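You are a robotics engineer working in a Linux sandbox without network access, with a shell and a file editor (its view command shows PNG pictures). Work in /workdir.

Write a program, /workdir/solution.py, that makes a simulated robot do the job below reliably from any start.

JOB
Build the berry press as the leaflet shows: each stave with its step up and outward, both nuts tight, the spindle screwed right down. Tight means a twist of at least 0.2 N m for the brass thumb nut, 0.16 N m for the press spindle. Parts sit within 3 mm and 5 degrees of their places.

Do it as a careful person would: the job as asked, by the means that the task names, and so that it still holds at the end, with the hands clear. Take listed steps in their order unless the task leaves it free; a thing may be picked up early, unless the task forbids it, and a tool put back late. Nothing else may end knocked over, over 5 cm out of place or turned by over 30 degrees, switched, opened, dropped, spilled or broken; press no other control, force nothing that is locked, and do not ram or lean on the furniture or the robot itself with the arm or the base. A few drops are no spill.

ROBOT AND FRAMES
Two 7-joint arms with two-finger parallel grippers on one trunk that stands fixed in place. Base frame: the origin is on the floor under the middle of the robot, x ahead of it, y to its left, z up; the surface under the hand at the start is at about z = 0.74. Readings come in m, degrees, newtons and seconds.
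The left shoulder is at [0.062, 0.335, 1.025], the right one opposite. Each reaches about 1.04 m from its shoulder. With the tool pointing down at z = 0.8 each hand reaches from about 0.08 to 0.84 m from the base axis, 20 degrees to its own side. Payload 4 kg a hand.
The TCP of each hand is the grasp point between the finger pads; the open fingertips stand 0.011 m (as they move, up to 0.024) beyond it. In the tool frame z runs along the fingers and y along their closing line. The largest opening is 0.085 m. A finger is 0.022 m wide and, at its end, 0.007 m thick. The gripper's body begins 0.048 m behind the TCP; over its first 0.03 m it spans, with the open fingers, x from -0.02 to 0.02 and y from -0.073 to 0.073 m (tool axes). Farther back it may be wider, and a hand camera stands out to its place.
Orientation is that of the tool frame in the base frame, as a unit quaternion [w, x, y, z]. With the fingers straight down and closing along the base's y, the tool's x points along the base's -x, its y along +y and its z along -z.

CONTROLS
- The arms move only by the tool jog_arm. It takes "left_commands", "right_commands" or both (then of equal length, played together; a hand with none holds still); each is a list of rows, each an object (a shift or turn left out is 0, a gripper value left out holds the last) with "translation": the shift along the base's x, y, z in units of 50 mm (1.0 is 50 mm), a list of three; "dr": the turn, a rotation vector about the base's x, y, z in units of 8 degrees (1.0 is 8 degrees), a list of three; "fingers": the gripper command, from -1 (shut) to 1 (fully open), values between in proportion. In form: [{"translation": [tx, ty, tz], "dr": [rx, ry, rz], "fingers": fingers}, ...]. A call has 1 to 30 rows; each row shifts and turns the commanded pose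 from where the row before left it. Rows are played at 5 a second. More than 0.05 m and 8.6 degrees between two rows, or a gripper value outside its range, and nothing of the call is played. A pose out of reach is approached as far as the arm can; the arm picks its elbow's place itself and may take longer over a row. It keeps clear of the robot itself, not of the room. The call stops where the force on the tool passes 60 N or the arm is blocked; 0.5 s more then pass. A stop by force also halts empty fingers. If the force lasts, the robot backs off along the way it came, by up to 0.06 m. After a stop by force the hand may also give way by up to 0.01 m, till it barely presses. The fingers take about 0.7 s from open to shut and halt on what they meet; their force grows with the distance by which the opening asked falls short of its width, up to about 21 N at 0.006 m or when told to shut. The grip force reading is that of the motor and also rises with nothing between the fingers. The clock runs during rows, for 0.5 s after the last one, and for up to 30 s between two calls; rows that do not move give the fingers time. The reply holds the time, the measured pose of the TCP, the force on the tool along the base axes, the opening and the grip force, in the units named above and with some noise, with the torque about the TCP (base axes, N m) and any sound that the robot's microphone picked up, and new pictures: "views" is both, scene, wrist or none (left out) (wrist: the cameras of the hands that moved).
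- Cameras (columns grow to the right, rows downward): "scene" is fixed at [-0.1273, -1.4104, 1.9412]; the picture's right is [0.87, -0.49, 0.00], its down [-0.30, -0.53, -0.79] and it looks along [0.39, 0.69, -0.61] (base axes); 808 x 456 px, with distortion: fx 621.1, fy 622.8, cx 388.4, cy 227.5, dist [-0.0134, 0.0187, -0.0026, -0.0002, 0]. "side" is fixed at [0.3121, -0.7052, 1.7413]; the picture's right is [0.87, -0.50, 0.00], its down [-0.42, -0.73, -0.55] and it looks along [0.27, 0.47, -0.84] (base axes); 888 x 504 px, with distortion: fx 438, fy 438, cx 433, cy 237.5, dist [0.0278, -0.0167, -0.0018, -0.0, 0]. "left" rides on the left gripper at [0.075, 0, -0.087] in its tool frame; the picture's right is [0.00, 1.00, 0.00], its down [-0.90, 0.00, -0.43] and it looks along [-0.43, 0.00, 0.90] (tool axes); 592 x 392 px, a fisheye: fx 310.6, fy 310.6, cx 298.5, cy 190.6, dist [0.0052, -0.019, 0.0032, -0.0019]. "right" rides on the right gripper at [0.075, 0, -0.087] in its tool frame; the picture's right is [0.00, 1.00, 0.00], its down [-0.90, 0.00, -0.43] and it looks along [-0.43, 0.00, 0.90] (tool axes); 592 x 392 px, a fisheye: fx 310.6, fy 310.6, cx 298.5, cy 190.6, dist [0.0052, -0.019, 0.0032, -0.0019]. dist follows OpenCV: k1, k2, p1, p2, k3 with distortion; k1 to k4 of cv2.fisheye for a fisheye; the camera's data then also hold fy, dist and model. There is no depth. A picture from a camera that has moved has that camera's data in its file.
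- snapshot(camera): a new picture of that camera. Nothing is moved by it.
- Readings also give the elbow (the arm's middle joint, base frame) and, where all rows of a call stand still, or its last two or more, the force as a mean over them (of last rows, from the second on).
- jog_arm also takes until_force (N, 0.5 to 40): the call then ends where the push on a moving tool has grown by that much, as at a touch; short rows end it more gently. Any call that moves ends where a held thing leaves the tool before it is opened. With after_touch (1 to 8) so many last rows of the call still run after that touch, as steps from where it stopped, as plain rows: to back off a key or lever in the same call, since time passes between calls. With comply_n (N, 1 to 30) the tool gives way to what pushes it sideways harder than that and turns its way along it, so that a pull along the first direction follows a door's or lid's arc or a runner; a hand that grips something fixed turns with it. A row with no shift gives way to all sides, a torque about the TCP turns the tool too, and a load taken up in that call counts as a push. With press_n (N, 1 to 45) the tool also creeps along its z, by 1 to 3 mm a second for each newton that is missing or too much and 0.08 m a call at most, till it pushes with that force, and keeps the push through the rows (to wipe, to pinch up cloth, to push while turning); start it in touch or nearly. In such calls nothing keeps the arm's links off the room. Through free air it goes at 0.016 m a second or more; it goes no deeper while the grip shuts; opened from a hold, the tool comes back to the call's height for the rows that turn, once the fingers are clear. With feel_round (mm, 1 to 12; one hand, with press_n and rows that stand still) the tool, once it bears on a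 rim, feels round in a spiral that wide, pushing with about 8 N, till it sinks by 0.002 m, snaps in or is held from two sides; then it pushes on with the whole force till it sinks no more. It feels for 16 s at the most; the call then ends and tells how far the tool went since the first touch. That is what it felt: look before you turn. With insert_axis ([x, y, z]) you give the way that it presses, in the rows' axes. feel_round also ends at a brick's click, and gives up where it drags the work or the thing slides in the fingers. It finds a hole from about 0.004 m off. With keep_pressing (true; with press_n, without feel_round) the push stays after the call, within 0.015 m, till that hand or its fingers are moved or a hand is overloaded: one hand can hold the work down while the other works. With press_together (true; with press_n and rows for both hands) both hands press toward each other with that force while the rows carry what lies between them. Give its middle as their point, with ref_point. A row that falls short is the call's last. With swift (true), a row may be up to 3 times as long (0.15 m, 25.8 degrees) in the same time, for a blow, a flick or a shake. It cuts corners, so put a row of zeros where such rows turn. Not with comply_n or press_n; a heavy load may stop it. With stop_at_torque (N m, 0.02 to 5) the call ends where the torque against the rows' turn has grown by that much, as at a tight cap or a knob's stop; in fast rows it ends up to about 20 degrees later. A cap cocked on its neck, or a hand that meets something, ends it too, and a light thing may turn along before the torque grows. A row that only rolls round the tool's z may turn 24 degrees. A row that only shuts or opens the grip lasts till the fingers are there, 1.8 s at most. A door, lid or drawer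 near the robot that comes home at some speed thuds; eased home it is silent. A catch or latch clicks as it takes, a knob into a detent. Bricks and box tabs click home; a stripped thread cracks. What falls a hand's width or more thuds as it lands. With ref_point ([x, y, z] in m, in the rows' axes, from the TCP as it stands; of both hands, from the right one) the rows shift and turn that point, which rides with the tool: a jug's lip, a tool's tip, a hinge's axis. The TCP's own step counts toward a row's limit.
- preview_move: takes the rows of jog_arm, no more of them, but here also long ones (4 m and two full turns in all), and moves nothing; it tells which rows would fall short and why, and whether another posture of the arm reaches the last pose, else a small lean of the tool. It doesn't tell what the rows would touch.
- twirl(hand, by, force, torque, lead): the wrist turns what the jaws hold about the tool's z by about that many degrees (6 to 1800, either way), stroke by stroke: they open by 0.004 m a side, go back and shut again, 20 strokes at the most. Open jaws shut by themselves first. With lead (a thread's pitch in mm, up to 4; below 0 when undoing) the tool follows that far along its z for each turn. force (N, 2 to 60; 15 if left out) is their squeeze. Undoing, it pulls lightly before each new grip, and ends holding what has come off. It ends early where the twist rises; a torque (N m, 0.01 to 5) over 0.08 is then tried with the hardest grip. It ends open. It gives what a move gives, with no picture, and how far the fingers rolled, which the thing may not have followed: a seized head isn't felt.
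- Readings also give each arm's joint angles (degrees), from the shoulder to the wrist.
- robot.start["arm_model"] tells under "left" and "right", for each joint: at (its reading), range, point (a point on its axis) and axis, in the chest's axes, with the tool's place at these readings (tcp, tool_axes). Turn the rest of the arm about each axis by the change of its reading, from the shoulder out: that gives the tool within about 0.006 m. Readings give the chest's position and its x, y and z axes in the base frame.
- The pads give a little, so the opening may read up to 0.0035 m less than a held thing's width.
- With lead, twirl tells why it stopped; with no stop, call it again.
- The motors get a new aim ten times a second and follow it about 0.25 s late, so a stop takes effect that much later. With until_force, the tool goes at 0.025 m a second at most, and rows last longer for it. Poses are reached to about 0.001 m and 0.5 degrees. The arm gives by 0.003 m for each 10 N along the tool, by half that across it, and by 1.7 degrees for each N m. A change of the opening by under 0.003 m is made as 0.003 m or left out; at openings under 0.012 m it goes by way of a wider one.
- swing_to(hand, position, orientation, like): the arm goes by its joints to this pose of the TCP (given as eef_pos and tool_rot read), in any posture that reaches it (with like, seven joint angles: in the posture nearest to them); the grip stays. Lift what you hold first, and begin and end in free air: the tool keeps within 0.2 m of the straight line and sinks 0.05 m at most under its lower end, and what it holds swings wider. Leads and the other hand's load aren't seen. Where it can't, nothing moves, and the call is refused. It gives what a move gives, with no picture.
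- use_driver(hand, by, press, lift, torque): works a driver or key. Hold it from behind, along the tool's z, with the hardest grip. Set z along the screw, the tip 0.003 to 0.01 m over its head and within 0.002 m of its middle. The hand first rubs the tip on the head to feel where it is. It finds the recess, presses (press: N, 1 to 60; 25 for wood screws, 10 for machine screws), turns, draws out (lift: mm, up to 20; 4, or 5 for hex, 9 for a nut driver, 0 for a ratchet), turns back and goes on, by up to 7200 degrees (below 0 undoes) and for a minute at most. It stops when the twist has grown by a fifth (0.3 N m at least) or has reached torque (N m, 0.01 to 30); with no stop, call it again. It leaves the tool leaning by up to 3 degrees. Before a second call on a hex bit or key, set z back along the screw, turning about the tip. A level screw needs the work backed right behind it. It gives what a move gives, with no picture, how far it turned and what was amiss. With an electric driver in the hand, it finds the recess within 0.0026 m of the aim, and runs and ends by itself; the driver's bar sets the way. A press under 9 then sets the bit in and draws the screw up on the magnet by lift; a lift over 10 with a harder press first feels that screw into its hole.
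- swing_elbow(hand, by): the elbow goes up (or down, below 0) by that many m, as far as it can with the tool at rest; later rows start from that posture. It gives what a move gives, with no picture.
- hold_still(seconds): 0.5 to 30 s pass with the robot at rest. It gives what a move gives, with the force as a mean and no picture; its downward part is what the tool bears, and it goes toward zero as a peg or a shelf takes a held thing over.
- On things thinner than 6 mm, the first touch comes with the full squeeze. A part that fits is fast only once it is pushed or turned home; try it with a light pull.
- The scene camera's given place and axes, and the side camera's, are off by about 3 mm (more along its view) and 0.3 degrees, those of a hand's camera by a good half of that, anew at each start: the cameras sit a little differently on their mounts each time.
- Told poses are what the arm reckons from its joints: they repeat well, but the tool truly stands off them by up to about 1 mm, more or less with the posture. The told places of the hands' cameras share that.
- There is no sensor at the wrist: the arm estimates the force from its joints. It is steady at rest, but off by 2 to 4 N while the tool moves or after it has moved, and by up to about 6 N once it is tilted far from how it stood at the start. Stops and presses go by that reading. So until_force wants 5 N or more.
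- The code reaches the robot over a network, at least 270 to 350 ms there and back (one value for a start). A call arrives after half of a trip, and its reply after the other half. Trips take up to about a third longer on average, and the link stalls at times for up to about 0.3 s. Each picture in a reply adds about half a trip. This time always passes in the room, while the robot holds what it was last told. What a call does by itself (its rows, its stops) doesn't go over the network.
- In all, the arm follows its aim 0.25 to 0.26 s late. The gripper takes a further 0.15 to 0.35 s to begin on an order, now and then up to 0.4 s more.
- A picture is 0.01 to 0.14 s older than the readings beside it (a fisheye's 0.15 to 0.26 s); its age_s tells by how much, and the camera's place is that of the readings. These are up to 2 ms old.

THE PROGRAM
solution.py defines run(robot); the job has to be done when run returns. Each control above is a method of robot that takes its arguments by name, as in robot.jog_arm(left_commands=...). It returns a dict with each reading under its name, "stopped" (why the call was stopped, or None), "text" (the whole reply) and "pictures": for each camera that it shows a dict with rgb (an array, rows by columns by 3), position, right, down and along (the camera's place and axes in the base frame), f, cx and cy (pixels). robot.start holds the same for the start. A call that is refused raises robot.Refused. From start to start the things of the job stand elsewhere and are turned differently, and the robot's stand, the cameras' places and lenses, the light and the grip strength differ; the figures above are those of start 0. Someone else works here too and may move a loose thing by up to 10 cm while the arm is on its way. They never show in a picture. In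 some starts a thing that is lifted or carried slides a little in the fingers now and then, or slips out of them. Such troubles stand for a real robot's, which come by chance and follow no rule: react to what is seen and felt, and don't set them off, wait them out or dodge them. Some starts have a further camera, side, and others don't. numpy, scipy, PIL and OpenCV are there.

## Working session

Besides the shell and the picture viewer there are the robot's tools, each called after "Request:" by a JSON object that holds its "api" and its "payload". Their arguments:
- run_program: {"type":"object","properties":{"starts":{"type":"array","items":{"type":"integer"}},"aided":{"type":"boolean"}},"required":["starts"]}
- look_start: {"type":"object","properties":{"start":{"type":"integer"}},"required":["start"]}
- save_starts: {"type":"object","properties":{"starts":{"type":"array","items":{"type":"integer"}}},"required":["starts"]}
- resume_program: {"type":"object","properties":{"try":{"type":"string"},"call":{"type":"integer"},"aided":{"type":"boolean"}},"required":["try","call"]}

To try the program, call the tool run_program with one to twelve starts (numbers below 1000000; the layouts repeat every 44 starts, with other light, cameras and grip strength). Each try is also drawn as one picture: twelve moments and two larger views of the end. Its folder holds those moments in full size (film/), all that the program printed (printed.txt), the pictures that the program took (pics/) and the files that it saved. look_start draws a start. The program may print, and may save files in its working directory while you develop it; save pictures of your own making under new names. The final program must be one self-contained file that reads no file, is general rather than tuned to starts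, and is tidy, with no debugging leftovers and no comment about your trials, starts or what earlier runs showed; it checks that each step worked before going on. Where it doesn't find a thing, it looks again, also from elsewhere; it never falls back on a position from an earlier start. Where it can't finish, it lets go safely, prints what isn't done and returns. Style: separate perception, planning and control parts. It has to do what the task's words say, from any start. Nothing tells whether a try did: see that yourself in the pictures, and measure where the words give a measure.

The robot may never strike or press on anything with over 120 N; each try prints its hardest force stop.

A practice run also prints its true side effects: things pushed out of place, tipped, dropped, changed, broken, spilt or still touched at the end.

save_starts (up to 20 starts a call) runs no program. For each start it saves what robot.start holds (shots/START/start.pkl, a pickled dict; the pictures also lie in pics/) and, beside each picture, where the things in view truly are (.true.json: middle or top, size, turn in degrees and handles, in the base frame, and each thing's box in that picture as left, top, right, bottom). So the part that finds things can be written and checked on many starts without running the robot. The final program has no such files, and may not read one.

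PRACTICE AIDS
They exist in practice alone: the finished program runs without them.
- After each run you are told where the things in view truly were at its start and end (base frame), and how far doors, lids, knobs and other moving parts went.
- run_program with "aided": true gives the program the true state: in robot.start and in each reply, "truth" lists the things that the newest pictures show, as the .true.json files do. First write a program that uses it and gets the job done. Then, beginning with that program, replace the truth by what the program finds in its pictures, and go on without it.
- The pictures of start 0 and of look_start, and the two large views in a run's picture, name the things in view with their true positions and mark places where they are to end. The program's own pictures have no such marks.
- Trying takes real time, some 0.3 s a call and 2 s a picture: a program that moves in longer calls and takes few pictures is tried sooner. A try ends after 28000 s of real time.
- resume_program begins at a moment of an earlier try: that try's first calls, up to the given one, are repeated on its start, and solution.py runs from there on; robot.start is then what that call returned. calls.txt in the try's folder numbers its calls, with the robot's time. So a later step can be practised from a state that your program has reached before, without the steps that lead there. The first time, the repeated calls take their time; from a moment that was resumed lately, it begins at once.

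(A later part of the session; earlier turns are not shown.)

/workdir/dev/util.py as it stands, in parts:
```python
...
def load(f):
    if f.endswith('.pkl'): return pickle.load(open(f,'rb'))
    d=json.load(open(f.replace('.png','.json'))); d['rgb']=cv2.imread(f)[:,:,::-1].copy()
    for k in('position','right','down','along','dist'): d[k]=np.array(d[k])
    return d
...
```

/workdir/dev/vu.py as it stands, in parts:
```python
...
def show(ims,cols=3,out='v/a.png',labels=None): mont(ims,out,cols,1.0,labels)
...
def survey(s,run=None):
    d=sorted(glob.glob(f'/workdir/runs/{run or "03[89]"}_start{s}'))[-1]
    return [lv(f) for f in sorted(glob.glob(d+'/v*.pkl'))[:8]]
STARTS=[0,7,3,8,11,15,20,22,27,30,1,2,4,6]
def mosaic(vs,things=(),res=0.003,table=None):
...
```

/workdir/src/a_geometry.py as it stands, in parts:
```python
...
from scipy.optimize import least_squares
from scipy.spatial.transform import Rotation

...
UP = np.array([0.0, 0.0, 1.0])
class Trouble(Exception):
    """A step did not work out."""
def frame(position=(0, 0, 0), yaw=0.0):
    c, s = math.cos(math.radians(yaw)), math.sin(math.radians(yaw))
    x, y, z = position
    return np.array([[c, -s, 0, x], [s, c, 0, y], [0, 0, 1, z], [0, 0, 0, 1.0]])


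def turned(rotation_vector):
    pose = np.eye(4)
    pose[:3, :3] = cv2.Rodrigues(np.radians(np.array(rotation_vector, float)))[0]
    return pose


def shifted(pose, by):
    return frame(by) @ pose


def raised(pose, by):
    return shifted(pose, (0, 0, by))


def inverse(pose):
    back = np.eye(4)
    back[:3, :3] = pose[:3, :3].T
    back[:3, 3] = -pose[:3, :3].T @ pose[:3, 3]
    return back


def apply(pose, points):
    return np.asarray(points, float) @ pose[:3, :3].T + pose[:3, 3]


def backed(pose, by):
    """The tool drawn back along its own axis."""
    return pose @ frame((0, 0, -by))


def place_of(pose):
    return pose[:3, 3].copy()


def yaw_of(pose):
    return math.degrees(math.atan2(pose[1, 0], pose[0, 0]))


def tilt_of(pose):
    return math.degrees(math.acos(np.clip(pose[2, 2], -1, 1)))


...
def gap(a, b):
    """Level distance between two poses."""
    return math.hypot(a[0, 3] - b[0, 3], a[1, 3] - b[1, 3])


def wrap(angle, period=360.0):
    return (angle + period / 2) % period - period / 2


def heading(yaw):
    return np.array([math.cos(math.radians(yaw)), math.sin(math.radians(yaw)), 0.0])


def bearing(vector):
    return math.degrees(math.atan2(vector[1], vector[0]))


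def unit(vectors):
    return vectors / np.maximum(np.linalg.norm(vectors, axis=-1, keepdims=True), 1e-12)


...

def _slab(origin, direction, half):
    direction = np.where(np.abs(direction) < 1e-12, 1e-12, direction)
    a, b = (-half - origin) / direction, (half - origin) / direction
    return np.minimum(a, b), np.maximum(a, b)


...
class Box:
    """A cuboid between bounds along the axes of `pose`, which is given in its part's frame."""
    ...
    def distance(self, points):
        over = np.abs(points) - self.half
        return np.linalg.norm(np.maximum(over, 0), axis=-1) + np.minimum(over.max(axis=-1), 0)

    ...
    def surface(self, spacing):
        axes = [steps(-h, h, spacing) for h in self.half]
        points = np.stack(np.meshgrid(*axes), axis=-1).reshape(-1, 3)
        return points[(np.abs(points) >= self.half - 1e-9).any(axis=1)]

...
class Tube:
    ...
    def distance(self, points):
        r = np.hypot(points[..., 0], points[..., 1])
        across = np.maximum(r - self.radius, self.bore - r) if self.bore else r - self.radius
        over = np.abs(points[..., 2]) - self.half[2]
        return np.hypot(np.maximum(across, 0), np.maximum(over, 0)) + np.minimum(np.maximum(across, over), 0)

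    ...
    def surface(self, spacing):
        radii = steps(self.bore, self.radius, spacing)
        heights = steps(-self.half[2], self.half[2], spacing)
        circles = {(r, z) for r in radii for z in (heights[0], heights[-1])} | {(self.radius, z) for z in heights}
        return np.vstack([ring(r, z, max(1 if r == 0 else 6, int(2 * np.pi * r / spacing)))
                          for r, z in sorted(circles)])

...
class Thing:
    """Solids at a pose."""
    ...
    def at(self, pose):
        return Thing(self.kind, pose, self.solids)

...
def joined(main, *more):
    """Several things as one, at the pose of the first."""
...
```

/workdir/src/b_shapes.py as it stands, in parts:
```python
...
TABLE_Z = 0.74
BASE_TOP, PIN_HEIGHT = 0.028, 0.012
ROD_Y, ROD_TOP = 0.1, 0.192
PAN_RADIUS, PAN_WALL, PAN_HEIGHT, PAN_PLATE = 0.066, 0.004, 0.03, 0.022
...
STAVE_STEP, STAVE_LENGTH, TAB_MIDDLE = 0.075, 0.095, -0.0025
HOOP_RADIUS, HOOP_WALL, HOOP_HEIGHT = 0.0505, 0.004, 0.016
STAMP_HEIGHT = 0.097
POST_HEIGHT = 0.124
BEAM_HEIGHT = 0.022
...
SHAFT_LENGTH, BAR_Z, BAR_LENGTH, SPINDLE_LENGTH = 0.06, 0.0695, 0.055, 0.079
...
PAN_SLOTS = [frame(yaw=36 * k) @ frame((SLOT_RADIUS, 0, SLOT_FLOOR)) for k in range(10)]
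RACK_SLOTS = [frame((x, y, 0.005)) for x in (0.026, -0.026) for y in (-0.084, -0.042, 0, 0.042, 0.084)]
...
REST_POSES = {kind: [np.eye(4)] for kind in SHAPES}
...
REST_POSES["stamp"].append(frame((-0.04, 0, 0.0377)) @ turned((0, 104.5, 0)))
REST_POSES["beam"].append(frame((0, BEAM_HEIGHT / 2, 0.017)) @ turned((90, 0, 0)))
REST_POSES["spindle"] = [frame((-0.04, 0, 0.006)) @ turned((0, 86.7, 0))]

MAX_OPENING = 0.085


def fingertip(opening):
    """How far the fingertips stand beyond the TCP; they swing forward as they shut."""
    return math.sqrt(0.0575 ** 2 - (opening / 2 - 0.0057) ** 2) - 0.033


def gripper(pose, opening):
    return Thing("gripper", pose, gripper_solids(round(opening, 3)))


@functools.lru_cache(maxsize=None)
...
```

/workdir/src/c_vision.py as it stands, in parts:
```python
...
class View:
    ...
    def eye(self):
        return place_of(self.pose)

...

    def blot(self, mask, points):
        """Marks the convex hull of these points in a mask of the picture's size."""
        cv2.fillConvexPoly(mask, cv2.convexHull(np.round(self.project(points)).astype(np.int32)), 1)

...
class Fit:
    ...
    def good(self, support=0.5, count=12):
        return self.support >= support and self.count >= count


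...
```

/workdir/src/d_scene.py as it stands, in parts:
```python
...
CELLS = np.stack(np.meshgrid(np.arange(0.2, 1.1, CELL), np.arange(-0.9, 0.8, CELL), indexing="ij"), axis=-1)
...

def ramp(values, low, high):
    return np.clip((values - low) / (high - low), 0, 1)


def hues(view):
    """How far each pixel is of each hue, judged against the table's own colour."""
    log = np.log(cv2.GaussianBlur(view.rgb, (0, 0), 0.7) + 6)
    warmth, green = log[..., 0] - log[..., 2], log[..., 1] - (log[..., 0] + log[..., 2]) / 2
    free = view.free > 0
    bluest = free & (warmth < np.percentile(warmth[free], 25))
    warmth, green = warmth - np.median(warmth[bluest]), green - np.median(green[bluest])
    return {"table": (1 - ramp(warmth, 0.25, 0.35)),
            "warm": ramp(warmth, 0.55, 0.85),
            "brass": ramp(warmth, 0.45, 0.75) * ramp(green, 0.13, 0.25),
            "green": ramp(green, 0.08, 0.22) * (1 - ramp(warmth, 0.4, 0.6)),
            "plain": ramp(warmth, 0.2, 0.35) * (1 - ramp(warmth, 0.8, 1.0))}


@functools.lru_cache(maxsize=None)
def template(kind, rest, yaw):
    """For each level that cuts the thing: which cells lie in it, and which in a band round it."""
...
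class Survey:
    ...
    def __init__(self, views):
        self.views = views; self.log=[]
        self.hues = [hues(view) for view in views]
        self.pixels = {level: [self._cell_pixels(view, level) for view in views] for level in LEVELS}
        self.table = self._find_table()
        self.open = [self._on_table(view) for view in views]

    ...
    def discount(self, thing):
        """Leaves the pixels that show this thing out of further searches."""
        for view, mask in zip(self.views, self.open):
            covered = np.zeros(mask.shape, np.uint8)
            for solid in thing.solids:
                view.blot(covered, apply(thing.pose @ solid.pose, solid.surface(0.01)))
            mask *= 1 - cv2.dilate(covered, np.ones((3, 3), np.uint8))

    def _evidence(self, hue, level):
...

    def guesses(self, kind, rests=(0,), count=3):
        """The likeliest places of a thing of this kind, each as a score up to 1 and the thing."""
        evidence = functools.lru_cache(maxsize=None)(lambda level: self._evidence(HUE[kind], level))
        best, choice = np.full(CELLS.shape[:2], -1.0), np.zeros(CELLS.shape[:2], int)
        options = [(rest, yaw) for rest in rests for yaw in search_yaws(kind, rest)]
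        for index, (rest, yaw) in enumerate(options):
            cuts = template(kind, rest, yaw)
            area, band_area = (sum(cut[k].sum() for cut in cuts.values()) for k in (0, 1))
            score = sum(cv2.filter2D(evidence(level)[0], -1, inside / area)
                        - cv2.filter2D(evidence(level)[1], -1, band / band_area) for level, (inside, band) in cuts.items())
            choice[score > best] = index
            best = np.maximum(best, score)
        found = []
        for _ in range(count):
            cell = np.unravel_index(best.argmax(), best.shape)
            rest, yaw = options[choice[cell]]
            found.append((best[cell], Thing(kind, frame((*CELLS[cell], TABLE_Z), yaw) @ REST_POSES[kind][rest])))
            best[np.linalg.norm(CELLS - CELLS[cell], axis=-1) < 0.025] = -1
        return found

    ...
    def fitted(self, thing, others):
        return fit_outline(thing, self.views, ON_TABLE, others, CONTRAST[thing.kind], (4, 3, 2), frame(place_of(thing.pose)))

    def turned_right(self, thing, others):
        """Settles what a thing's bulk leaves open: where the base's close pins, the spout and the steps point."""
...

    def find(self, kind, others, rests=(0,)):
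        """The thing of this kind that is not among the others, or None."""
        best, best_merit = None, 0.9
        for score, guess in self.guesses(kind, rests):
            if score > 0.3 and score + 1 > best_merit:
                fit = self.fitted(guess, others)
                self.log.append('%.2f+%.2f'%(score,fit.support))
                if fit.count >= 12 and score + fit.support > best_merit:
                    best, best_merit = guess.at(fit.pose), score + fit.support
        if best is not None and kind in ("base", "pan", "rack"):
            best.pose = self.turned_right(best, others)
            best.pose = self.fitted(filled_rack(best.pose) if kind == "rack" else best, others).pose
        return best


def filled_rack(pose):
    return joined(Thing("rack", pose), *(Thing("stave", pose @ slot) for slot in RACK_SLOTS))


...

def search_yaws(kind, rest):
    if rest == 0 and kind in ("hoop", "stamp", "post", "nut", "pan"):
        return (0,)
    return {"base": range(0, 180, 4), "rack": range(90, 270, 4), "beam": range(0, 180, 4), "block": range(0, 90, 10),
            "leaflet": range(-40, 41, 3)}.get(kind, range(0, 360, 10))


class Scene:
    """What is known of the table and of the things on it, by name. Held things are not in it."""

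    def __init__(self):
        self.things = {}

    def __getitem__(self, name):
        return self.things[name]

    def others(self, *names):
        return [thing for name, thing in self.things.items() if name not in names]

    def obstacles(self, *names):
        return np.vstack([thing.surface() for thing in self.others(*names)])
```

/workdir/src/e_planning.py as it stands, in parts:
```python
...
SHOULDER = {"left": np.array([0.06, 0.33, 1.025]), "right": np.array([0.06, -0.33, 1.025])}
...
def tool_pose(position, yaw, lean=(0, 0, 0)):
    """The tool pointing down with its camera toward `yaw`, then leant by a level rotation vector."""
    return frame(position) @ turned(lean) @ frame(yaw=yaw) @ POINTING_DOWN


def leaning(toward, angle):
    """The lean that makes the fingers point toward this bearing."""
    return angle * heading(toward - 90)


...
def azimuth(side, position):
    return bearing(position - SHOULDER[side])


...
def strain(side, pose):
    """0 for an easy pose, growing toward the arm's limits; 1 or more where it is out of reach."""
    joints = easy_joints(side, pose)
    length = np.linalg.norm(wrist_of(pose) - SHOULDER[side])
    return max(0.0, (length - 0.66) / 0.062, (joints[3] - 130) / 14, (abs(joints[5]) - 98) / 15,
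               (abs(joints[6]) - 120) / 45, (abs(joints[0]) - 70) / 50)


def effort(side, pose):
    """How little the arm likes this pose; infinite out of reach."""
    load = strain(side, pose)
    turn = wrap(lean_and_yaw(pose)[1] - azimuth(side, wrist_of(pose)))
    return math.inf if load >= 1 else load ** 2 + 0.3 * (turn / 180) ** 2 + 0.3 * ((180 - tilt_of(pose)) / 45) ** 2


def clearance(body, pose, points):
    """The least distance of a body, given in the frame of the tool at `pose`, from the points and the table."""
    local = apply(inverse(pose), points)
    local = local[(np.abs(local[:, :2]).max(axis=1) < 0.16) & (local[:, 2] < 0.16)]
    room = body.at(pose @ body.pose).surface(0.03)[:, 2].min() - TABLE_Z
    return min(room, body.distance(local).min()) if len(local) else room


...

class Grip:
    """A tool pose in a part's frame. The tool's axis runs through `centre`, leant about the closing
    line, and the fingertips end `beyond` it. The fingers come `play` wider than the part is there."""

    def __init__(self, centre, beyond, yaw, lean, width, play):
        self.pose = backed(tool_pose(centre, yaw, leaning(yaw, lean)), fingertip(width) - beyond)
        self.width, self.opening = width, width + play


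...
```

```bash
cd /workdir && python3 - <<'E'
import re
p='src/a_geometry.py'; s=open(p).read()
s=s.replace("from scipy.spatial.transform import Rotation","from scipy.spatial import cKDTree\nfrom scipy.spatial.transform import Rotation")
s=s.replace('''def _slab(''','''def ramp(values, low, high):
    return np.clip((values - low) / (high - low), 0, 1)


def inset(corners, points):
    """How far inside a convex polygon the points lie, seen from above."""
    middle, depths = corners.mean(axis=0), []
    for a, b in zip(corners, np.roll(corners, 1, axis=0)):
        normal = unit(np.array([a[1] - b[1], b[0] - a[0]]))
        depths.append((points[..., :2] - a) @ normal * np.sign((middle - a) @ normal))
    return np.min(depths, axis=0)


def blend(start, end, share):
    """A pose on the way between two upright ones."""
    return frame(place_of(start) + share * (place_of(end) - place_of(start)),
                 yaw_of(start) + share * wrap(yaw_of(end) - yaw_of(start)))


def _slab(''')
open(p,'w').write(s)

p='src/b_shapes.py'; s=open(p).read()
s=s.replace('''REST_POSES["beam"].append(frame((0, BEAM_HEIGHT / 2, 0.017)) @ turned((90, 0, 0)))\n''','')
s=s.replace('''MAX_OPENING = 0.085
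''','''MAX_OPENING = 0.085


def filled_rack(pose):
    return joined(Thing("rack", pose), *(Thing("stave", pose @ slot) for slot in RACK_SLOTS))


def turns_of(pose, kind):
    """The poses in which a part looks and works just as at `pose`."""
    yaws = {"pan": (0,), "stave": (0,), "beam": (0, 180)}.get(kind, range(0, 360, 30))
    return [pose @ frame(yaw=yaw) for yaw in yaws]
''')
open(p,'w').write(s)

p='src/c_vision.py'; s=open(p).read()
s=s.replace('''    def blot(self, mask, points):''','''    def silhouette(self, thing):
        covered = np.zeros(self.rgb.shape[:2], np.uint8)
        for solid in thing.solids:
            self.blot(covered, apply(thing.pose @ solid.pose, solid.surface(0.01)))
        return cv2.dilate(covered, np.ones((3, 3), np.uint8))

    def hide(self, thing):
        """Leaves the pixels round a thing in the hand out of all measurements."""
        self._free = self.free * (1 - cv2.dilate(self.silhouette(thing), np.ones((15, 15), np.uint8)))

    def blot(self, mask, points):''')
open(p,'w').write(s)

p='src/d_scene.py'; s=open(p).read()
s=s.replace('''def ramp(values, low, high):
    return np.clip((values - low) / (high - low), 0, 1)


''','')
a=s.index('def filled_rack'); b=s.index('def search_yaws')
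s=s[:a]+s[b:]
s=s.replace('''            covered = np.zeros(mask.shape, np.uint8)
            for solid in thing.solids:
                view.blot(covered, apply(thing.pose @ solid.pose, solid.surface(0.01)))
            mask *= 1 - cv2.dilate(covered, np.ones((3, 3), np.uint8))
''','''            mask *= 1 - view.silhouette(thing)
''')
s=s.replace("; self.log=[]","").replace("                self.log.append('%.2f+%.2f'%(score,fit.support))\n","")
s=s.replace('''    if rest == 0 and kind in ("hoop", "stamp", "post", "nut", "pan"):
        return (0,)
''','''    if rest == 0 and kind in ("hoop", "stamp", "post", "nut", "pan"):
        return (0,)
''')
a=s.index('    def find(self'); b=s.index('def search_yaws')
s=s[:a]+'''    def confirms(self, thing, others):
        """Whether the thing is still where it is thought to be."""
        fit = self.fitted(thing, others)
        return fit.good(0.35) and gap(fit.pose, thing.pose) < 0.006

    def find(self, kind, others):
        """A thing of this kind that is not among the others, or None."""
        best, best_merit = None, 0.9
        for score, guess in self.guesses(kind):
            if score > 0.3 and score + 1 > best_merit:
                fit = self.fitted(guess, others)
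                if fit.count >= 12 and score + fit.support > best_merit:
                    best, best_merit = guess.at(fit.pose), score + fit.support
        if best is not None and kind in ("base", "pan", "rack"):
            best.pose = self.turned_right(best, others)
            best.pose = self.fitted(filled_rack(best.pose) if kind == "rack" else best, others).pose
        return best


'''+s[b:]
s=s.replace("def guesses(self, kind, rests=(0,), count=3):","def guesses(self, kind, count=3):")
s=s.replace("for rest in rests for yaw","for rest in range(len(REST_POSES[kind])) for yaw")
a=s.index('class Scene')
s=s[:a]+'''STAVES = [f"stave {k}" for k in range(1, 11)]
POSTS, NUTS = ["post 1", "post 2"], ["nut 1", "nut 2"]
LOOSE = ["pan", "beam", "hoop", "stamp", "block", *POSTS, *STAVES, "spindle", *NUTS]


def kind_of(name):
    return name.split()[0]


class Scene:
    """What is known of the table and of the things on it, by name. Held things are not in it.

    `fitted` names the parts that have been checked in their places in the press.
    """

    def __init__(self):
        self.things, self.fitted, self.table = {}, set(), None

    def __getitem__(self, name):
        return self.things[name]

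    def others(self, *names):
        return [thing for name, thing in self.things.items() if name not in names]

    def obstacles(self, *names):
        return np.vstack([thing.surface() for thing in self.others(*names)])

    def riders(self, name):
        """The parts that move when this thing does."""
        if name == "rack":
            return [stave for stave in STAVES if stave in self.things
                    and self[name].distance(place_of(self[stave].pose)) < 0]
        return list(self.fitted) if name == "base" else []

    def put(self, name, pose):
        motion = pose @ inverse(self[name].pose)
        for moved in (name, *self.riders(name)):
            self[moved].pose = motion @ self[moved].pose

    def _confirmed(self, name, survey):
        return name in self.things and survey.confirms(self[name], self.others(name))

    def update(self, survey, held):
        """Checks all things against a survey and searches for those that are not where they were."""
        self.table = survey.table
        for name in ("base", "leaflet", "rack"):
            found = None if self._confirmed(name, survey) else survey.find(name, self.others(name, *self.riders(name)))
            if found is not None and name in self.things:
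                turn = 0 if abs(wrap(yaw_of(found.pose) - yaw_of(self[name].pose))) < 90 else 180
                self.put(name, found.pose @ frame(yaw=turn))
            elif found is not None:
                self.things[name] = found
                if name == "rack":
                    self.things.update(zip(STAVES, (Thing("stave", found.pose @ slot) for slot in RACK_SLOTS)))
            if name in self.things:
                survey.discount(self[name])
        lost = [name for name in LOOSE if name not in (*self.fitted, *held) and not self._confirmed(name, survey)]
        self.things = {name: thing for name, thing in self.things.items() if name not in lost}
        for thing in self.others("base", "leaflet", "rack"):
            survey.discount(thing)
        for name in lost:
            found = survey.find(kind_of(name), self.others())
            if found is not None:
                self.things[name] = found
                survey.discount(found)
'''
s=s.replace('''        if name == "rack":
            return [stave''','''        if name == "rack" and name in self.things:
            return [stave''')
open(p,'w').write(s)

p='src/e_planning.py'; s=open(p).read()
a=s.index('class Grip:')
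s=s[:a]+'''LOOKOUTS = ((0.36, 0.5, 30), (0.68, 0.44, 25), (0.68, 0.12, 25), (0.52, 0.28, 25), (0.36, 0.15, 30))


def lookouts(side, attempt):
    """Poses from which a hand sees its half of the table; they differ from attempt to attempt."""
    sign = 1 if side == "left" else -1
    back, aside, yaw = ((0, 0, 0), (0.04, 0.08, 25), (0.02, -0.07, -25))[attempt % 3]
    return [tool_pose((x - back * (x > 0.4), sign * (y + aside), 1.07), sign * yaw, leaning(0, lean)) for x, y, lean in LOOKOUTS]


def viewpoint(point, yaw, lean, distance):
    """The tool pose whose camera has the point in sight at this distance, clear of the fingers."""
    return tool_pose(point, yaw, lean) @ frame((0.225 * distance - 0.075, 0, 0.087 - 0.974 * distance))


def choose_viewpoint(side, point, turn, distance, body, points):
    """A viewpoint with the camera turned by `turn` from the far side of the point."""
    toward = azimuth(side, point)
    poses = [(viewpoint(point, toward + turn, leaning(toward, lean), distance + more), more)
             for lean in (0, 12, 24, 36) for more in (0, 0.03, 0.06, 0.1)]
    for cost, pose in sorted(((effort(side, pose) + 4 * more, pose) for pose, more in poses), key=lambda pair: pair[0]):
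        if math.isfinite(cost) and clearance(body, pose, points) > 0.021:
            return pose
    raise Trouble(f"the {side} hand has no room to look")


class Grip:
    """A tool pose in a part's frame. The tool's axis runs through `centre`, leant about the closing
    line, and the fingertips end `beyond` it. The fingers come `play` wider than the part is there."""

    def __init__(self, centre, beyond, yaw, lean, width, play):
        self.pose = backed(tool_pose(centre, yaw, leaning(yaw, lean)), fingertip(width) - beyond)
        self.width, self.opening = width, width + play

    def off_table(self, pose):
        """This grip of a part at `pose`, drawn back till the fingertips clear the table; None if that is too far."""
        tool, side = pose @ self.pose, self.opening / 2 + 0.0075
        tips = apply(tool, [(x, y, fingertip(self.width)) for x in (-0.011, 0.011) for y in (-side, side)])
        back = max(0.0, TABLE_Z + TIP_HEIGHT - tips[:, 2].min()) / max(-tool[2, 2], 0.01)
        grip = copy.copy(self)
        grip.pose = backed(self.pose, back)
        return grip if back < 0.0125 and tool[2, 2] < -0.3 else None


TIP_HEIGHT = 0.0025
ALL_ROUND = range(0, 360, 30)
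LEANS = range(-120, 121, 15)
RIM_MIDDLE, HOOP_MIDDLE = PAN_RADIUS - PAN_WALL / 2, HOOP_RADIUS - HOOP_WALL / 2


def low_grip(place, yaw, lean, width, play):
    """A grip of a flat part, with the fingertips just over the table."""
    return Grip(np.add(place, (TIP_HEIGHT + 0.011 * abs(math.sin(math.radians(lean)))) * UP), 0, yaw, lean, width, play)


def rim_grips(bearings, height):
    return [Grip(RIM_MIDDLE * heading(a) + height * UP, 0, a + turn, 0, PAN_WALL, 0.01) for a in bearings for turn in (-90, 90)]


def fitting_grips(kind):
    """Grips with which a part can be put into its place."""
    if kind == "pan":
        return rim_grips((36, 144, 180, 216, 324), 0.016)
    if kind == "stave":
        return [Grip((TAB_MIDDLE, 0, STAVE_STEP + 0.003), 0, yaw, 0, 0.007, 0.012) for yaw in (-90, 90)]
    if kind == "hoop":
        return [Grip(HOOP_MIDDLE * heading(a) + 0.009 * UP, 0, a + turn, 0, HOOP_WALL, 0.012)
                for a in ALL_ROUND for turn in (-90, 90)]
    if kind == "stamp":
        return [Grip((0, 0, STAMP_HEIGHT - 0.008), 0.01, yaw, 0, 0.028, 0.014) for yaw in ALL_ROUND]
    if kind == "post":
        return [Grip((0, 0, POST_HEIGHT - 0.025), 0.01, yaw, lean, 0.03, 0.016) for yaw in ALL_ROUND for lean in (0, 20)]
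    if kind == "beam":
        return [low_grip((0, 0, 0), yaw, 0, 0.034, 0.016) for yaw in (0, 180)]
    if kind == "nut":
        return [low_grip((0, 0, 0), yaw, 0, 0.026, 0.014) for yaw in ALL_ROUND]
    return [Grip((0, 0, BAR_Z), 0.002, 0, 60, BAR_LENGTH, 0.014)]


def moving_grips(kind):
    """Grips with which a part can be set down elsewhere. Leaning ones reach farther and stand a lying part up."""
    slight = (0, 15, -15, 30, -30, 45, -45)
    if kind == "pan":
        return rim_grips(range(36, 360, 36), 0.016)
    if kind == "stave":
        return [Grip((0, 0, z), 0.006, yaw, lean, width, 0.012) for lean in LEANS
                for yaw, z, width in ((0, 0.07, 0.02), (180, 0.07, 0.02), (90, 0.06, 0.012), (-90, 0.06, 0.012))]
    if kind == "hoop":
        return [low_grip(HOOP_MIDDLE * heading(a), a + turn, lean, HOOP_WALL, 0.012)
                for a in ALL_ROUND for turn in (-90, 90) for lean in slight]
    if kind == "stamp":
        return [Grip((0, 0, 0.065), 0.01, yaw, lean, 0.028, 0.016) for yaw in ALL_ROUND for lean in LEANS]
    if kind == "post":
        return [Grip((0, 0, 0.09), 0.01, yaw, lean, 0.03, 0.016) for yaw in ALL_ROUND for lean in LEANS]
    if kind == "beam":
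        return [low_grip((x, 0, 0), yaw, lean, 0.034, play) for x in (0, -0.025, 0.025) for yaw in (0, 180)
                for lean in slight[:5] for play in (0.016, 0.008)]
    if kind == "nut":
        return [low_grip((0, 0, 0), yaw, lean, 0.026, 0.014) for yaw in ALL_ROUND for lean in slight[:5]]
    return [Grip((0, 0, z), 0.006, yaw, lean, 0.012, 0.012) for z in (0.047, 0.035) for yaw in (0, 180) for lean in LEANS]


def has_room(pose, opening, points, room=0.003):
    """Whether the hand can stand at this pose and come to it along its axis."""
    hand = gripper(np.eye(4), opening)
    return all(clearance(hand, backed(pose, by), points) >= (room if by else 0.5 * room) for by in (0, 0.02, 0.05))


def choose_goal(side, grip, goals, rise, points, extras=0.0):
    """The index of the easiest goal for a part in this grip that comes down by `rise`, and its cost."""
    costs = np.array([max(effort(side, goal @ grip.pose), effort(side, raised(goal @ grip.pose, rise))) for goal in goals])
    costs += extras
    for index in np.argsort(costs):
        if math.isfinite(costs[index]) and has_room(goals[index] @ grip.pose, grip.width + 0.009, points):
            return index, costs[index]
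    return None, math.inf


def choose_grip(thing, grips, points, follow_up, sides=tuple(SHOULDER)):
    """The hand and grip that take the thing most easily. `follow_up(side, grip)` is the cost of what comes after."""
    options = []
    for side, grip in itertools.product(sides, filter(None, (grip.off_table(thing.pose) for grip in grips))):
        pose = thing.pose @ grip.pose
        options.append((max(effort(side, pose), effort(side, raised(pose, 0.03))), side, grip))
    best, weighed = (math.inf, None, None), 0
    for cost, side, grip in sorted(options, key=lambda option: option[0]):
        if cost >= best[0] or weighed >= 24:
            break
        pose = thing.pose @ grip.pose
        if has_room(pose, grip.opening, points):
            cramped = max(0.0, 0.012 - gripper(pose, grip.opening).distance(points).min()) / 0.03
            total = cost + cramped + 20 * max(0.0, 0.012 - grip.opening + grip.width) + follow_up(side, grip)
            weighed += math.isfinite(total)
            if total < best[0]:
                best = (total, side, grip)
    return best[1:]


def free_spots(side, thing, upright, points, table, count=4):
    """Handy poses on the bare table for a thing, and what each costs. It ends upright or, lying as
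    it does now, with its foot away from the shoulder."""
    places = CELLS[::7, ::7].reshape(-1, 2)
    reach = np.linalg.norm(places - SHOULDER[side][:2], axis=1)
    places, reach = (values[(reach > 0.3) & (reach < 0.62)] for values in (places, reach))
    rest = np.eye(4) if upright else frame(yaw=-bearing(-thing.pose[:3, 2])) @ shifted(thing.pose, -place_of(thing.pose) * (1, 1, 0) - TABLE_Z * UP)
    tree, yaws, costs = cKDTree(points[:, :2]), np.array(ALL_ROUND), []
    for yaw in yaws:
        footprint = places[:, None] + np.unique(thing.at(frame(yaw=yaw) @ rest).surface(0.02)[:, :2].round(3), axis=0)
        room = tree.query(footprint, distance_upper_bound=0.08)[0].min(axis=1)
        cost = (10 * np.maximum(0, 0.07 - room) + 3 * np.maximum(0, reach - 0.52)
                + 0.7 * np.linalg.norm(places - thing.pose[:2, 3], axis=1))
        away = np.degrees(np.arctan2(*(places - SHOULDER[side][:2]).T[::-1]))
        fits = (room > 0.02) & (inset(table, footprint).min(axis=1) > 0.025) & (upright | (np.abs(wrap(yaw - away)) < 50))
        costs.append(np.where(fits, cost, np.inf))
    costs, spots, extras = np.array(costs), [], []
    for _ in range(count):
        index = costs.min(axis=0).argmin()
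        for yaw, cost in zip(yaws, costs[:, index]):
            if math.isfinite(cost):
                spots.append(frame((*places[index], TABLE_Z), yaw) @ rest)
                extras.append(cost)
        costs[:, np.linalg.norm(places - places[index], axis=1) < 0.07] = np.inf
    return spots, np.array(extras)


def plan_move(thing, points, kept_clear, table):
    """Hand, grip and goal for setting a part down in a handier place, upright if that can be done."""
    lying = tilt_of(thing.pose) > 45
    for upright in [True] * (thing.kind != "spindle") + [False] * lying:
        spots = {side: free_spots(side, thing, upright, np.vstack([points, kept_clear]), table) for side in SHOULDER}

        def placing(side, grip):
            return choose_goal(side, grip, spots[side][0], 0.04, points, spots[side][1])

        side, grip = choose_grip(thing, moving_grips(thing.kind), points, lambda s, g: placing(s, g)[1])
        if side is not None:
            return side, grip, spots[side][0][placing(side, grip)[0]]
    raise Trouble(f"no hand can move the {thing.kind}")


CARRY_HEIGHT = 0.045
RODS = [frame((0, y, 0)) for y in (ROD_Y, -ROD_Y)]


def in_the_way(scene, site):
    """The things that the base would meet on its way to a site, or that would stand too close to it there."""
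    base = scene["base"]
    board = Thing("base", base.pose, [Box((-0.08, 0.08), (-0.125, 0.125), (-0.1, 0.3))])
    names = []
    for name, thing in scene.things.items():
        if name == "base" or name in scene.fitted or gap(thing.pose, site) > 0.6:
            continue
        points = thing.surface(0.02)
        tall = points[:, 2].max() > TABLE_Z + CARRY_HEIGHT - 0.012
        start = board.distance(points).min()
        passing = min(board.at(blend(base.pose, site, share)).distance(points).min() for share in (0.1, 0.2, 0.35, 0.5, 0.7, 0.85))
        if board.at(site).distance(points).min() < (0.035 if tall else 0.025) or (tall and passing < min(0.015, start - 0.002)):
            names.append(name)
    return names


def choose_site(scene):
    """Where the base is to stand so that both hands can work on it, and what has to make way for that."""
    base, options = scene["base"], []
    corners = [(x, y, 0) for x in (-0.08, 0.08) for y in (-0.125, 0.125)]
    sites = [frame((x, y, TABLE_Z), yaw_of(base.pose) + turn) for x in np.arange(0.42, 0.58, 0.01)
             for y in np.arange(-0.1, 0.101, 0.02) for turn in (0, -15, 15, -30, 30, -50, 50, -70, 70)]
    for site in [base.pose, *sites]:
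        stretch = max(gap(site @ rod, frame(shoulder)) for rod in RODS for shoulder in SHOULDER.values())
        if stretch < 0.665 and inset(scene.table, apply(site, corners)).min() > 0.008:
            turn = abs(wrap(yaw_of(site) - yaw_of(base.pose)))
            options.append(((max(0.0, stretch - 0.595) / 0.035) ** 2 + 2 * gap(site, base.pose) + (turn / 60) ** 2
                            + 0.3 * (site is not base.pose), site))
    best = (math.inf, None, None)
    for cost, site in sorted(options, key=lambda option: option[0]):
        if cost >= best[0]:
            break
        names = [] if site is base.pose else in_the_way(scene, site)
        total = cost + sum({"pan": 1.0, "block": math.inf, "rack": math.inf, "leaflet": math.inf}.get(name, 0.3) for name in names)
        if total < best[0]:
            best = (total, site, names)
    if best[1] is None:
        raise Trouble("there is no place for the base within reach")
    return best[1:]


def plan_carry(base, site, points):
    """For each hand, a grip on one of the base's rods that serves all the way to the site."""
    stations = [base.pose, raised(base.pose, CARRY_HEIGHT), raised(blend(base.pose, site, 0.5), CARRY_HEIGHT),
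                raised(site, CARRY_HEIGHT)]

    def choices(side, rod):
        grips = [Grip(apply(rod, (0, 0, ROD_TOP - 0.02)), 0.025, yaw, lean, 0.008, 0.024)
                 for yaw in ALL_ROUND for lean in (0, 15, -15, 30, -30)]
        costs = [max(effort(side, pose @ grip.pose) for pose in stations) for grip in grips]
        return [(costs[k], grips[k]) for k in np.argsort(costs)[:16] if math.isfinite(costs[k])
                and all(has_room(pose @ grips[k].pose, grips[k].opening, points, 0.012) for pose in (base.pose, site))]

    pairs = [(a[0] + b[0], a[1], b[1]) for rods in (RODS, RODS[::-1])
             for a, b in itertools.product(choices("left", rods[0]), choices("right", rods[1]))]
    for _, left, right in sorted(pairs, key=lambda pair: pair[0]):
        if all(gripper(backed(left.pose, by), left.opening).distance(
                gripper(backed(right.pose, by), right.opening).surface(0.015)).min() > 0.05 for by in (0, 0.06)):
            return {"left": left, "right": right}
    raise Trouble("the hands cannot carry the base")
'''
s=s.replace('''(abs(joints[6]) - 120) / 45, (abs(joints[0]) - 70) / 50)''','''(20 - joints[5]) / 15, (abs(joints[6]) - 120) / 45, (abs(joints[0]) - 70) / 50)''')
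open(p,'w').write(s)
E
python3 build.py; cd dev; cat > plan.py <<'E'
from vu import *
import time
ALL=pickle.load(open('dev/scenes.pkl','rb'))
def scene(s):
    S=Scene(); S.table=ALL[s][1]; n={}
    for k,p in ALL[s][0]:
        n[k]=n.get(k,0)+1; S.things[k+(' %d'%n[k] if k in('stave','post','nut') else '')]=Thing(k,p)
    return S
def gs(g,pose): T=pose@g.pose; return 'lean%.0f'%(180-tilt_of(T))
def move(S,name,clear,out):
    side,grip,goal=plan_move(S[name],S.obstacles(name),clear,S.table)
    out.append('%s>%s %s/%s (%.2f %.2f)'%(name,side[0],gs(grip,S[name].pose),gs(grip,goal),*goal[:2,3])); S[name].pose=goal
def fit(S,name,goals,rise,out):
    for _ in range(3):
        th,pts=S[name],S.obstacles(name)
        pl=lambda s,g:choose_goal(s,g,goals,rise,pts)
        side,grip=choose_grip(th,fitting_grips(th.kind),pts,lambda s,g:pl(s,g)[1])
        if side:
            i,c=pl(side,grip); c0=effort(side,th.pose@grip.pose)
            if max(c,c0)>0.5 or th.kind!='stave': out.append('%s:%s%s'%(name[:4],side[0],'(%.1f,%.1f)'%(c0,c) if max(c,c0)>0.5 else ''))
            th.pose=goals[i]; return
        move(S,name,np.zeros((0,3)),out)
    out.append('FAIL '+name)
if __name__=='__main__':
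  ims=[]
  for s in [int(a) for a in sys.argv[1:]] or STARTS:
    t=time.time(); S=scene(s); out=[]
    try:
        site,names=choose_site(S); b=S['base']
        out.append('site %.2f %.2f turn %.0f'%(*site[:2,3],wrap(yaw_of(site)-yaw_of(b.pose))))
        clear=np.vstack([b.at(blend(b.pose,site,k)).surface() for k in (0.5,1)])
        for n in names: move(S,n,clear,out)
        g=plan_carry(b,site,S.obstacles('base')); out.append('carry '+' '.join(gs(x,b.pose) for x in g.values())); b.pose=site
        ims.append(mosaic(survey(s),S.others()))
        P=site@frame((0,0,BASE_TOP))
        fit(S,'pan',[P],0.03,out)
        for n,k in zip(STAVES,(3,4,5,6,7,8,9,0,1,2)): fit(S,n,[P@PAN_SLOTS[k]],0.1,out)
        fit(S,'hoop',turns_of(P@frame((0,0,0.093)),'hoop'),0.04,out); S['hoop'].pose=raised(S['hoop'].pose,-0.014)
        fit(S,'stamp',turns_of(P@frame((0,0,PAN_PLATE)),'stamp'),0.1,out)
        for n,r in zip(POSTS,RODS): fit(S,n,turns_of(P@r,'post'),0.18,out)
        fit(S,'beam',turns_of(P@frame((0,0,POST_HEIGHT),90),'beam'),0.06,out)
        for n,r in zip(NUTS,RODS): fit(S,n,turns_of(site@r@frame((0,0,ROD_TOP)),'nut'),0.03,out)
        fit(S,'spindle',turns_of(site@frame((0,0,0.174)),'spindle'),0.03,out)
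    except Trouble as e: out.append('TROUBLE %s'%e)
    print(s,' | '.join(out),'%.0fs'%(time.time()-t),flush=True)
  show(ims[-12:],3)
E
python3 plan.py
```

```text
0 site 0.48 -0.04 turn 0 | beam>l lean0/lean0 (0.58 0.36) | stamp>l lean0/lean0 (0.54 0.53) | post 2>r lean0/lean0 (0.43 -0.31) | carry lean15 lean15 | pan:l | hoop>l lean30/lean30 (0.58 0.21) | hoop:l | stam:l | post:r | post:r | beam:l | nut :r | nut :r | spindle>r lean3/lean3 (0.49 -0.61) | spin:r(0.3,0.7) 7s
7 site 0.56 -0.04 turn -15 | beam>l lean0/lean0 (0.58 0.51) | stamp>l lean0/lean0 (0.49 0.23) | carry lean15 lean15 | pan:l | stav:r(0.7,0.1) | stave 5>r lean15/lean15 (0.54 -0.54) | stave 6>r lean15/lean15 (0.47 -0.23) | stave 7>r lean15/lean15 (0.47 -0.35) | stave 8>r lean15/lean15 (0.54 -0.54) | stave 9>r lean15/lean15 (0.54 -0.54) | stave 10>r lean30/lean30 (0.54 -0.54) | hoop:l | stam:l | post:l | post:l | beam:l | nut :r | nut :r(0.0,0.7) | spindle>r lean18/lean18 (0.56 -0.54) | spindle>r lean3/lean3 (0.56 -0.54) | spindle>r lean3/lean3 (0.56 -0.54) | FAIL spindle 7s
3 site 0.48 0.00 turn 0 | beam>r lean0/lean0 (0.54 -0.54) | stamp>l lean0/lean0 (0.45 0.23) | post 1>l lean0/lean0 (0.58 0.30) | carry lean15 lean15 | pan:l | stave 6>r lean15/lean15 (0.58 -0.25) | stav:r(0.6,0.0) | hoop:l | stam:l | post:l | post:l | beam:r | nut :r | nut :r | spin:l(0.8,0.7) 5s
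8 site 0.44 -0.02 turn 0 | beam>l lean0/lean0 (0.47 0.34) | carry lean15 lean0 | pan:l | hoop:l | stam:l | post:l | post:l | beam:l | nut :r | nut :r | spindle>r lean12/lean12 (0.45 -0.58) | spin:r(0.3,0.7) 3s
11 site 0.52 -0.04 turn 70 | beam>l lean15/lean15 (0.43 0.38) | stamp>l lean0/lean0 (0.49 0.19) | post 2>r lean0/lean0 (0.43 -0.33) | carry lean15 lean30 | pan:l | stav:r(0.7,0.1) | hoop>l lean30/lean30 (0.56 0.55) | hoop:l | stam:l | post:l | post:r | beam:l | nut :r | nut :r | spin:r(0.1,0.7) 5s
15 site 0.49 -0.02 turn 70 | beam>l lean0/lean0 (0.54 0.53) | nut 2>r lean0/lean0 (0.54 -0.25) | carry lean30 lean15 | pan:l | hoop:l | stam:l | post:l | post:l | beam:l | nut :r | nut :r | spin:r(0.3,0.7) 4s
20 site 0.48 -0.02 turn 0 | beam>r lean0/lean0 (0.54 -0.56) | carry lean15 lean0 | pan:l | hoop:l | stam:l | post:l | post:l | beam:r | nut :r | nut :r | TROUBLE no hand can move the spindle 3s
22 site 0.54 0.02 turn 15 | pan>l lean0/lean0 (0.56 0.47) | beam>r lean0/lean0 (0.49 -0.27) | post 1>l lean0/lean0 (0.47 0.21) | post 2>l lean0/lean0 (0.47 0.34) | carry lean30 lean15 | pan:l | stave 6>r lean15/lean15 (0.60 -0.23) | stave 7>r lean15/lean15 (0.60 -0.23) | stave 8>r lean15/lean15 (0.47 -0.46) | stave 9>r lean15/lean15 (0.47 -0.69) | stave 10>r lean15/lean15 (0.47 -0.69) | hoop:l | stam:l | post:l | post:l | beam:r | nut :r | nut :r | spin:r(0.2,0.6) 6s
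27 site 0.48 0.00 turn 0 | beam>l lean0/lean0 (0.54 0.49) | post 2>l lean0/lean0 (0.43 0.36) | carry lean30 lean15 | pan:l | stave 6>r lean15/lean15 (0.58 -0.35) | stav:r(0.6,0.0) | hoop:l | stam:l | post:l | post:l | beam:l | nut :r | nut :r | spin:r(0.3,0.7) 4s
30 site 0.49 0.00 turn 15 | pan>l lean0/lean0 (0.58 0.53) | beam>r lean0/lean0 (0.45 -0.52) | carry lean30 lean0 | pan:l | stav:r(0.6,0.0) | stav:r(0.6,0.0) | stav:r(0.6,0.0) | stav:r(0.7,0.1) | stave 10>r lean15/lean15 (0.58 -0.29) | hoop:l | stam:l | post:r | post:l | beam:r | nut :l | nut :r | spin:r(0.1,0.7) 4s
1 site 0.45 0.00 turn 0 | beam>l lean0/lean0 (0.43 0.53) | nut 2>r lean0/lean0 (0.45 -0.21) | carry lean0 lean0 | pan:l | hoop:l | stam:l | post:r | post:l | beam:l | nut :r | nut :r | spindle>r lean3/lean3 (0.39 -0.54) | spindle>r lean3/lean3 (0.39 -0.54) | spindle>r lean3/lean3 (0.39 -0.54) | FAIL spindle 6s
2 site 0.45 0.04 turn 15 | beam>r lean0/lean0 (0.49 -0.50) | carry lean0 lean0 | pan:l | hoop:l | stam:l | post:l | post:l | beam:r | nut :r | nut :l | spindle>r lean12/lean12 (0.54 -0.48) | spin:r(0.2,0.7) 4s
4 site 0.46 -0.10 turn 50 | beam>l lean0/lean0 (0.43 0.42) | carry lean15 lean15 | pan:l | hoop:l | stam:l | post:r | post:r | beam:l | nut :r | nut :r | spindle>r lean3/lean3 (0.49 -0.61) | spin:r(0.3,0.8) 5s
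6 site 0.46 0.00 turn 0 | beam>l lean0/lean0 (0.54 0.51) | carry lean0 lean0 | pan:l | hoop:l | stam:r | post:l | post:l | beam:l | nut :r | nut :r | spin:l(0.6,0.7) 4s
```

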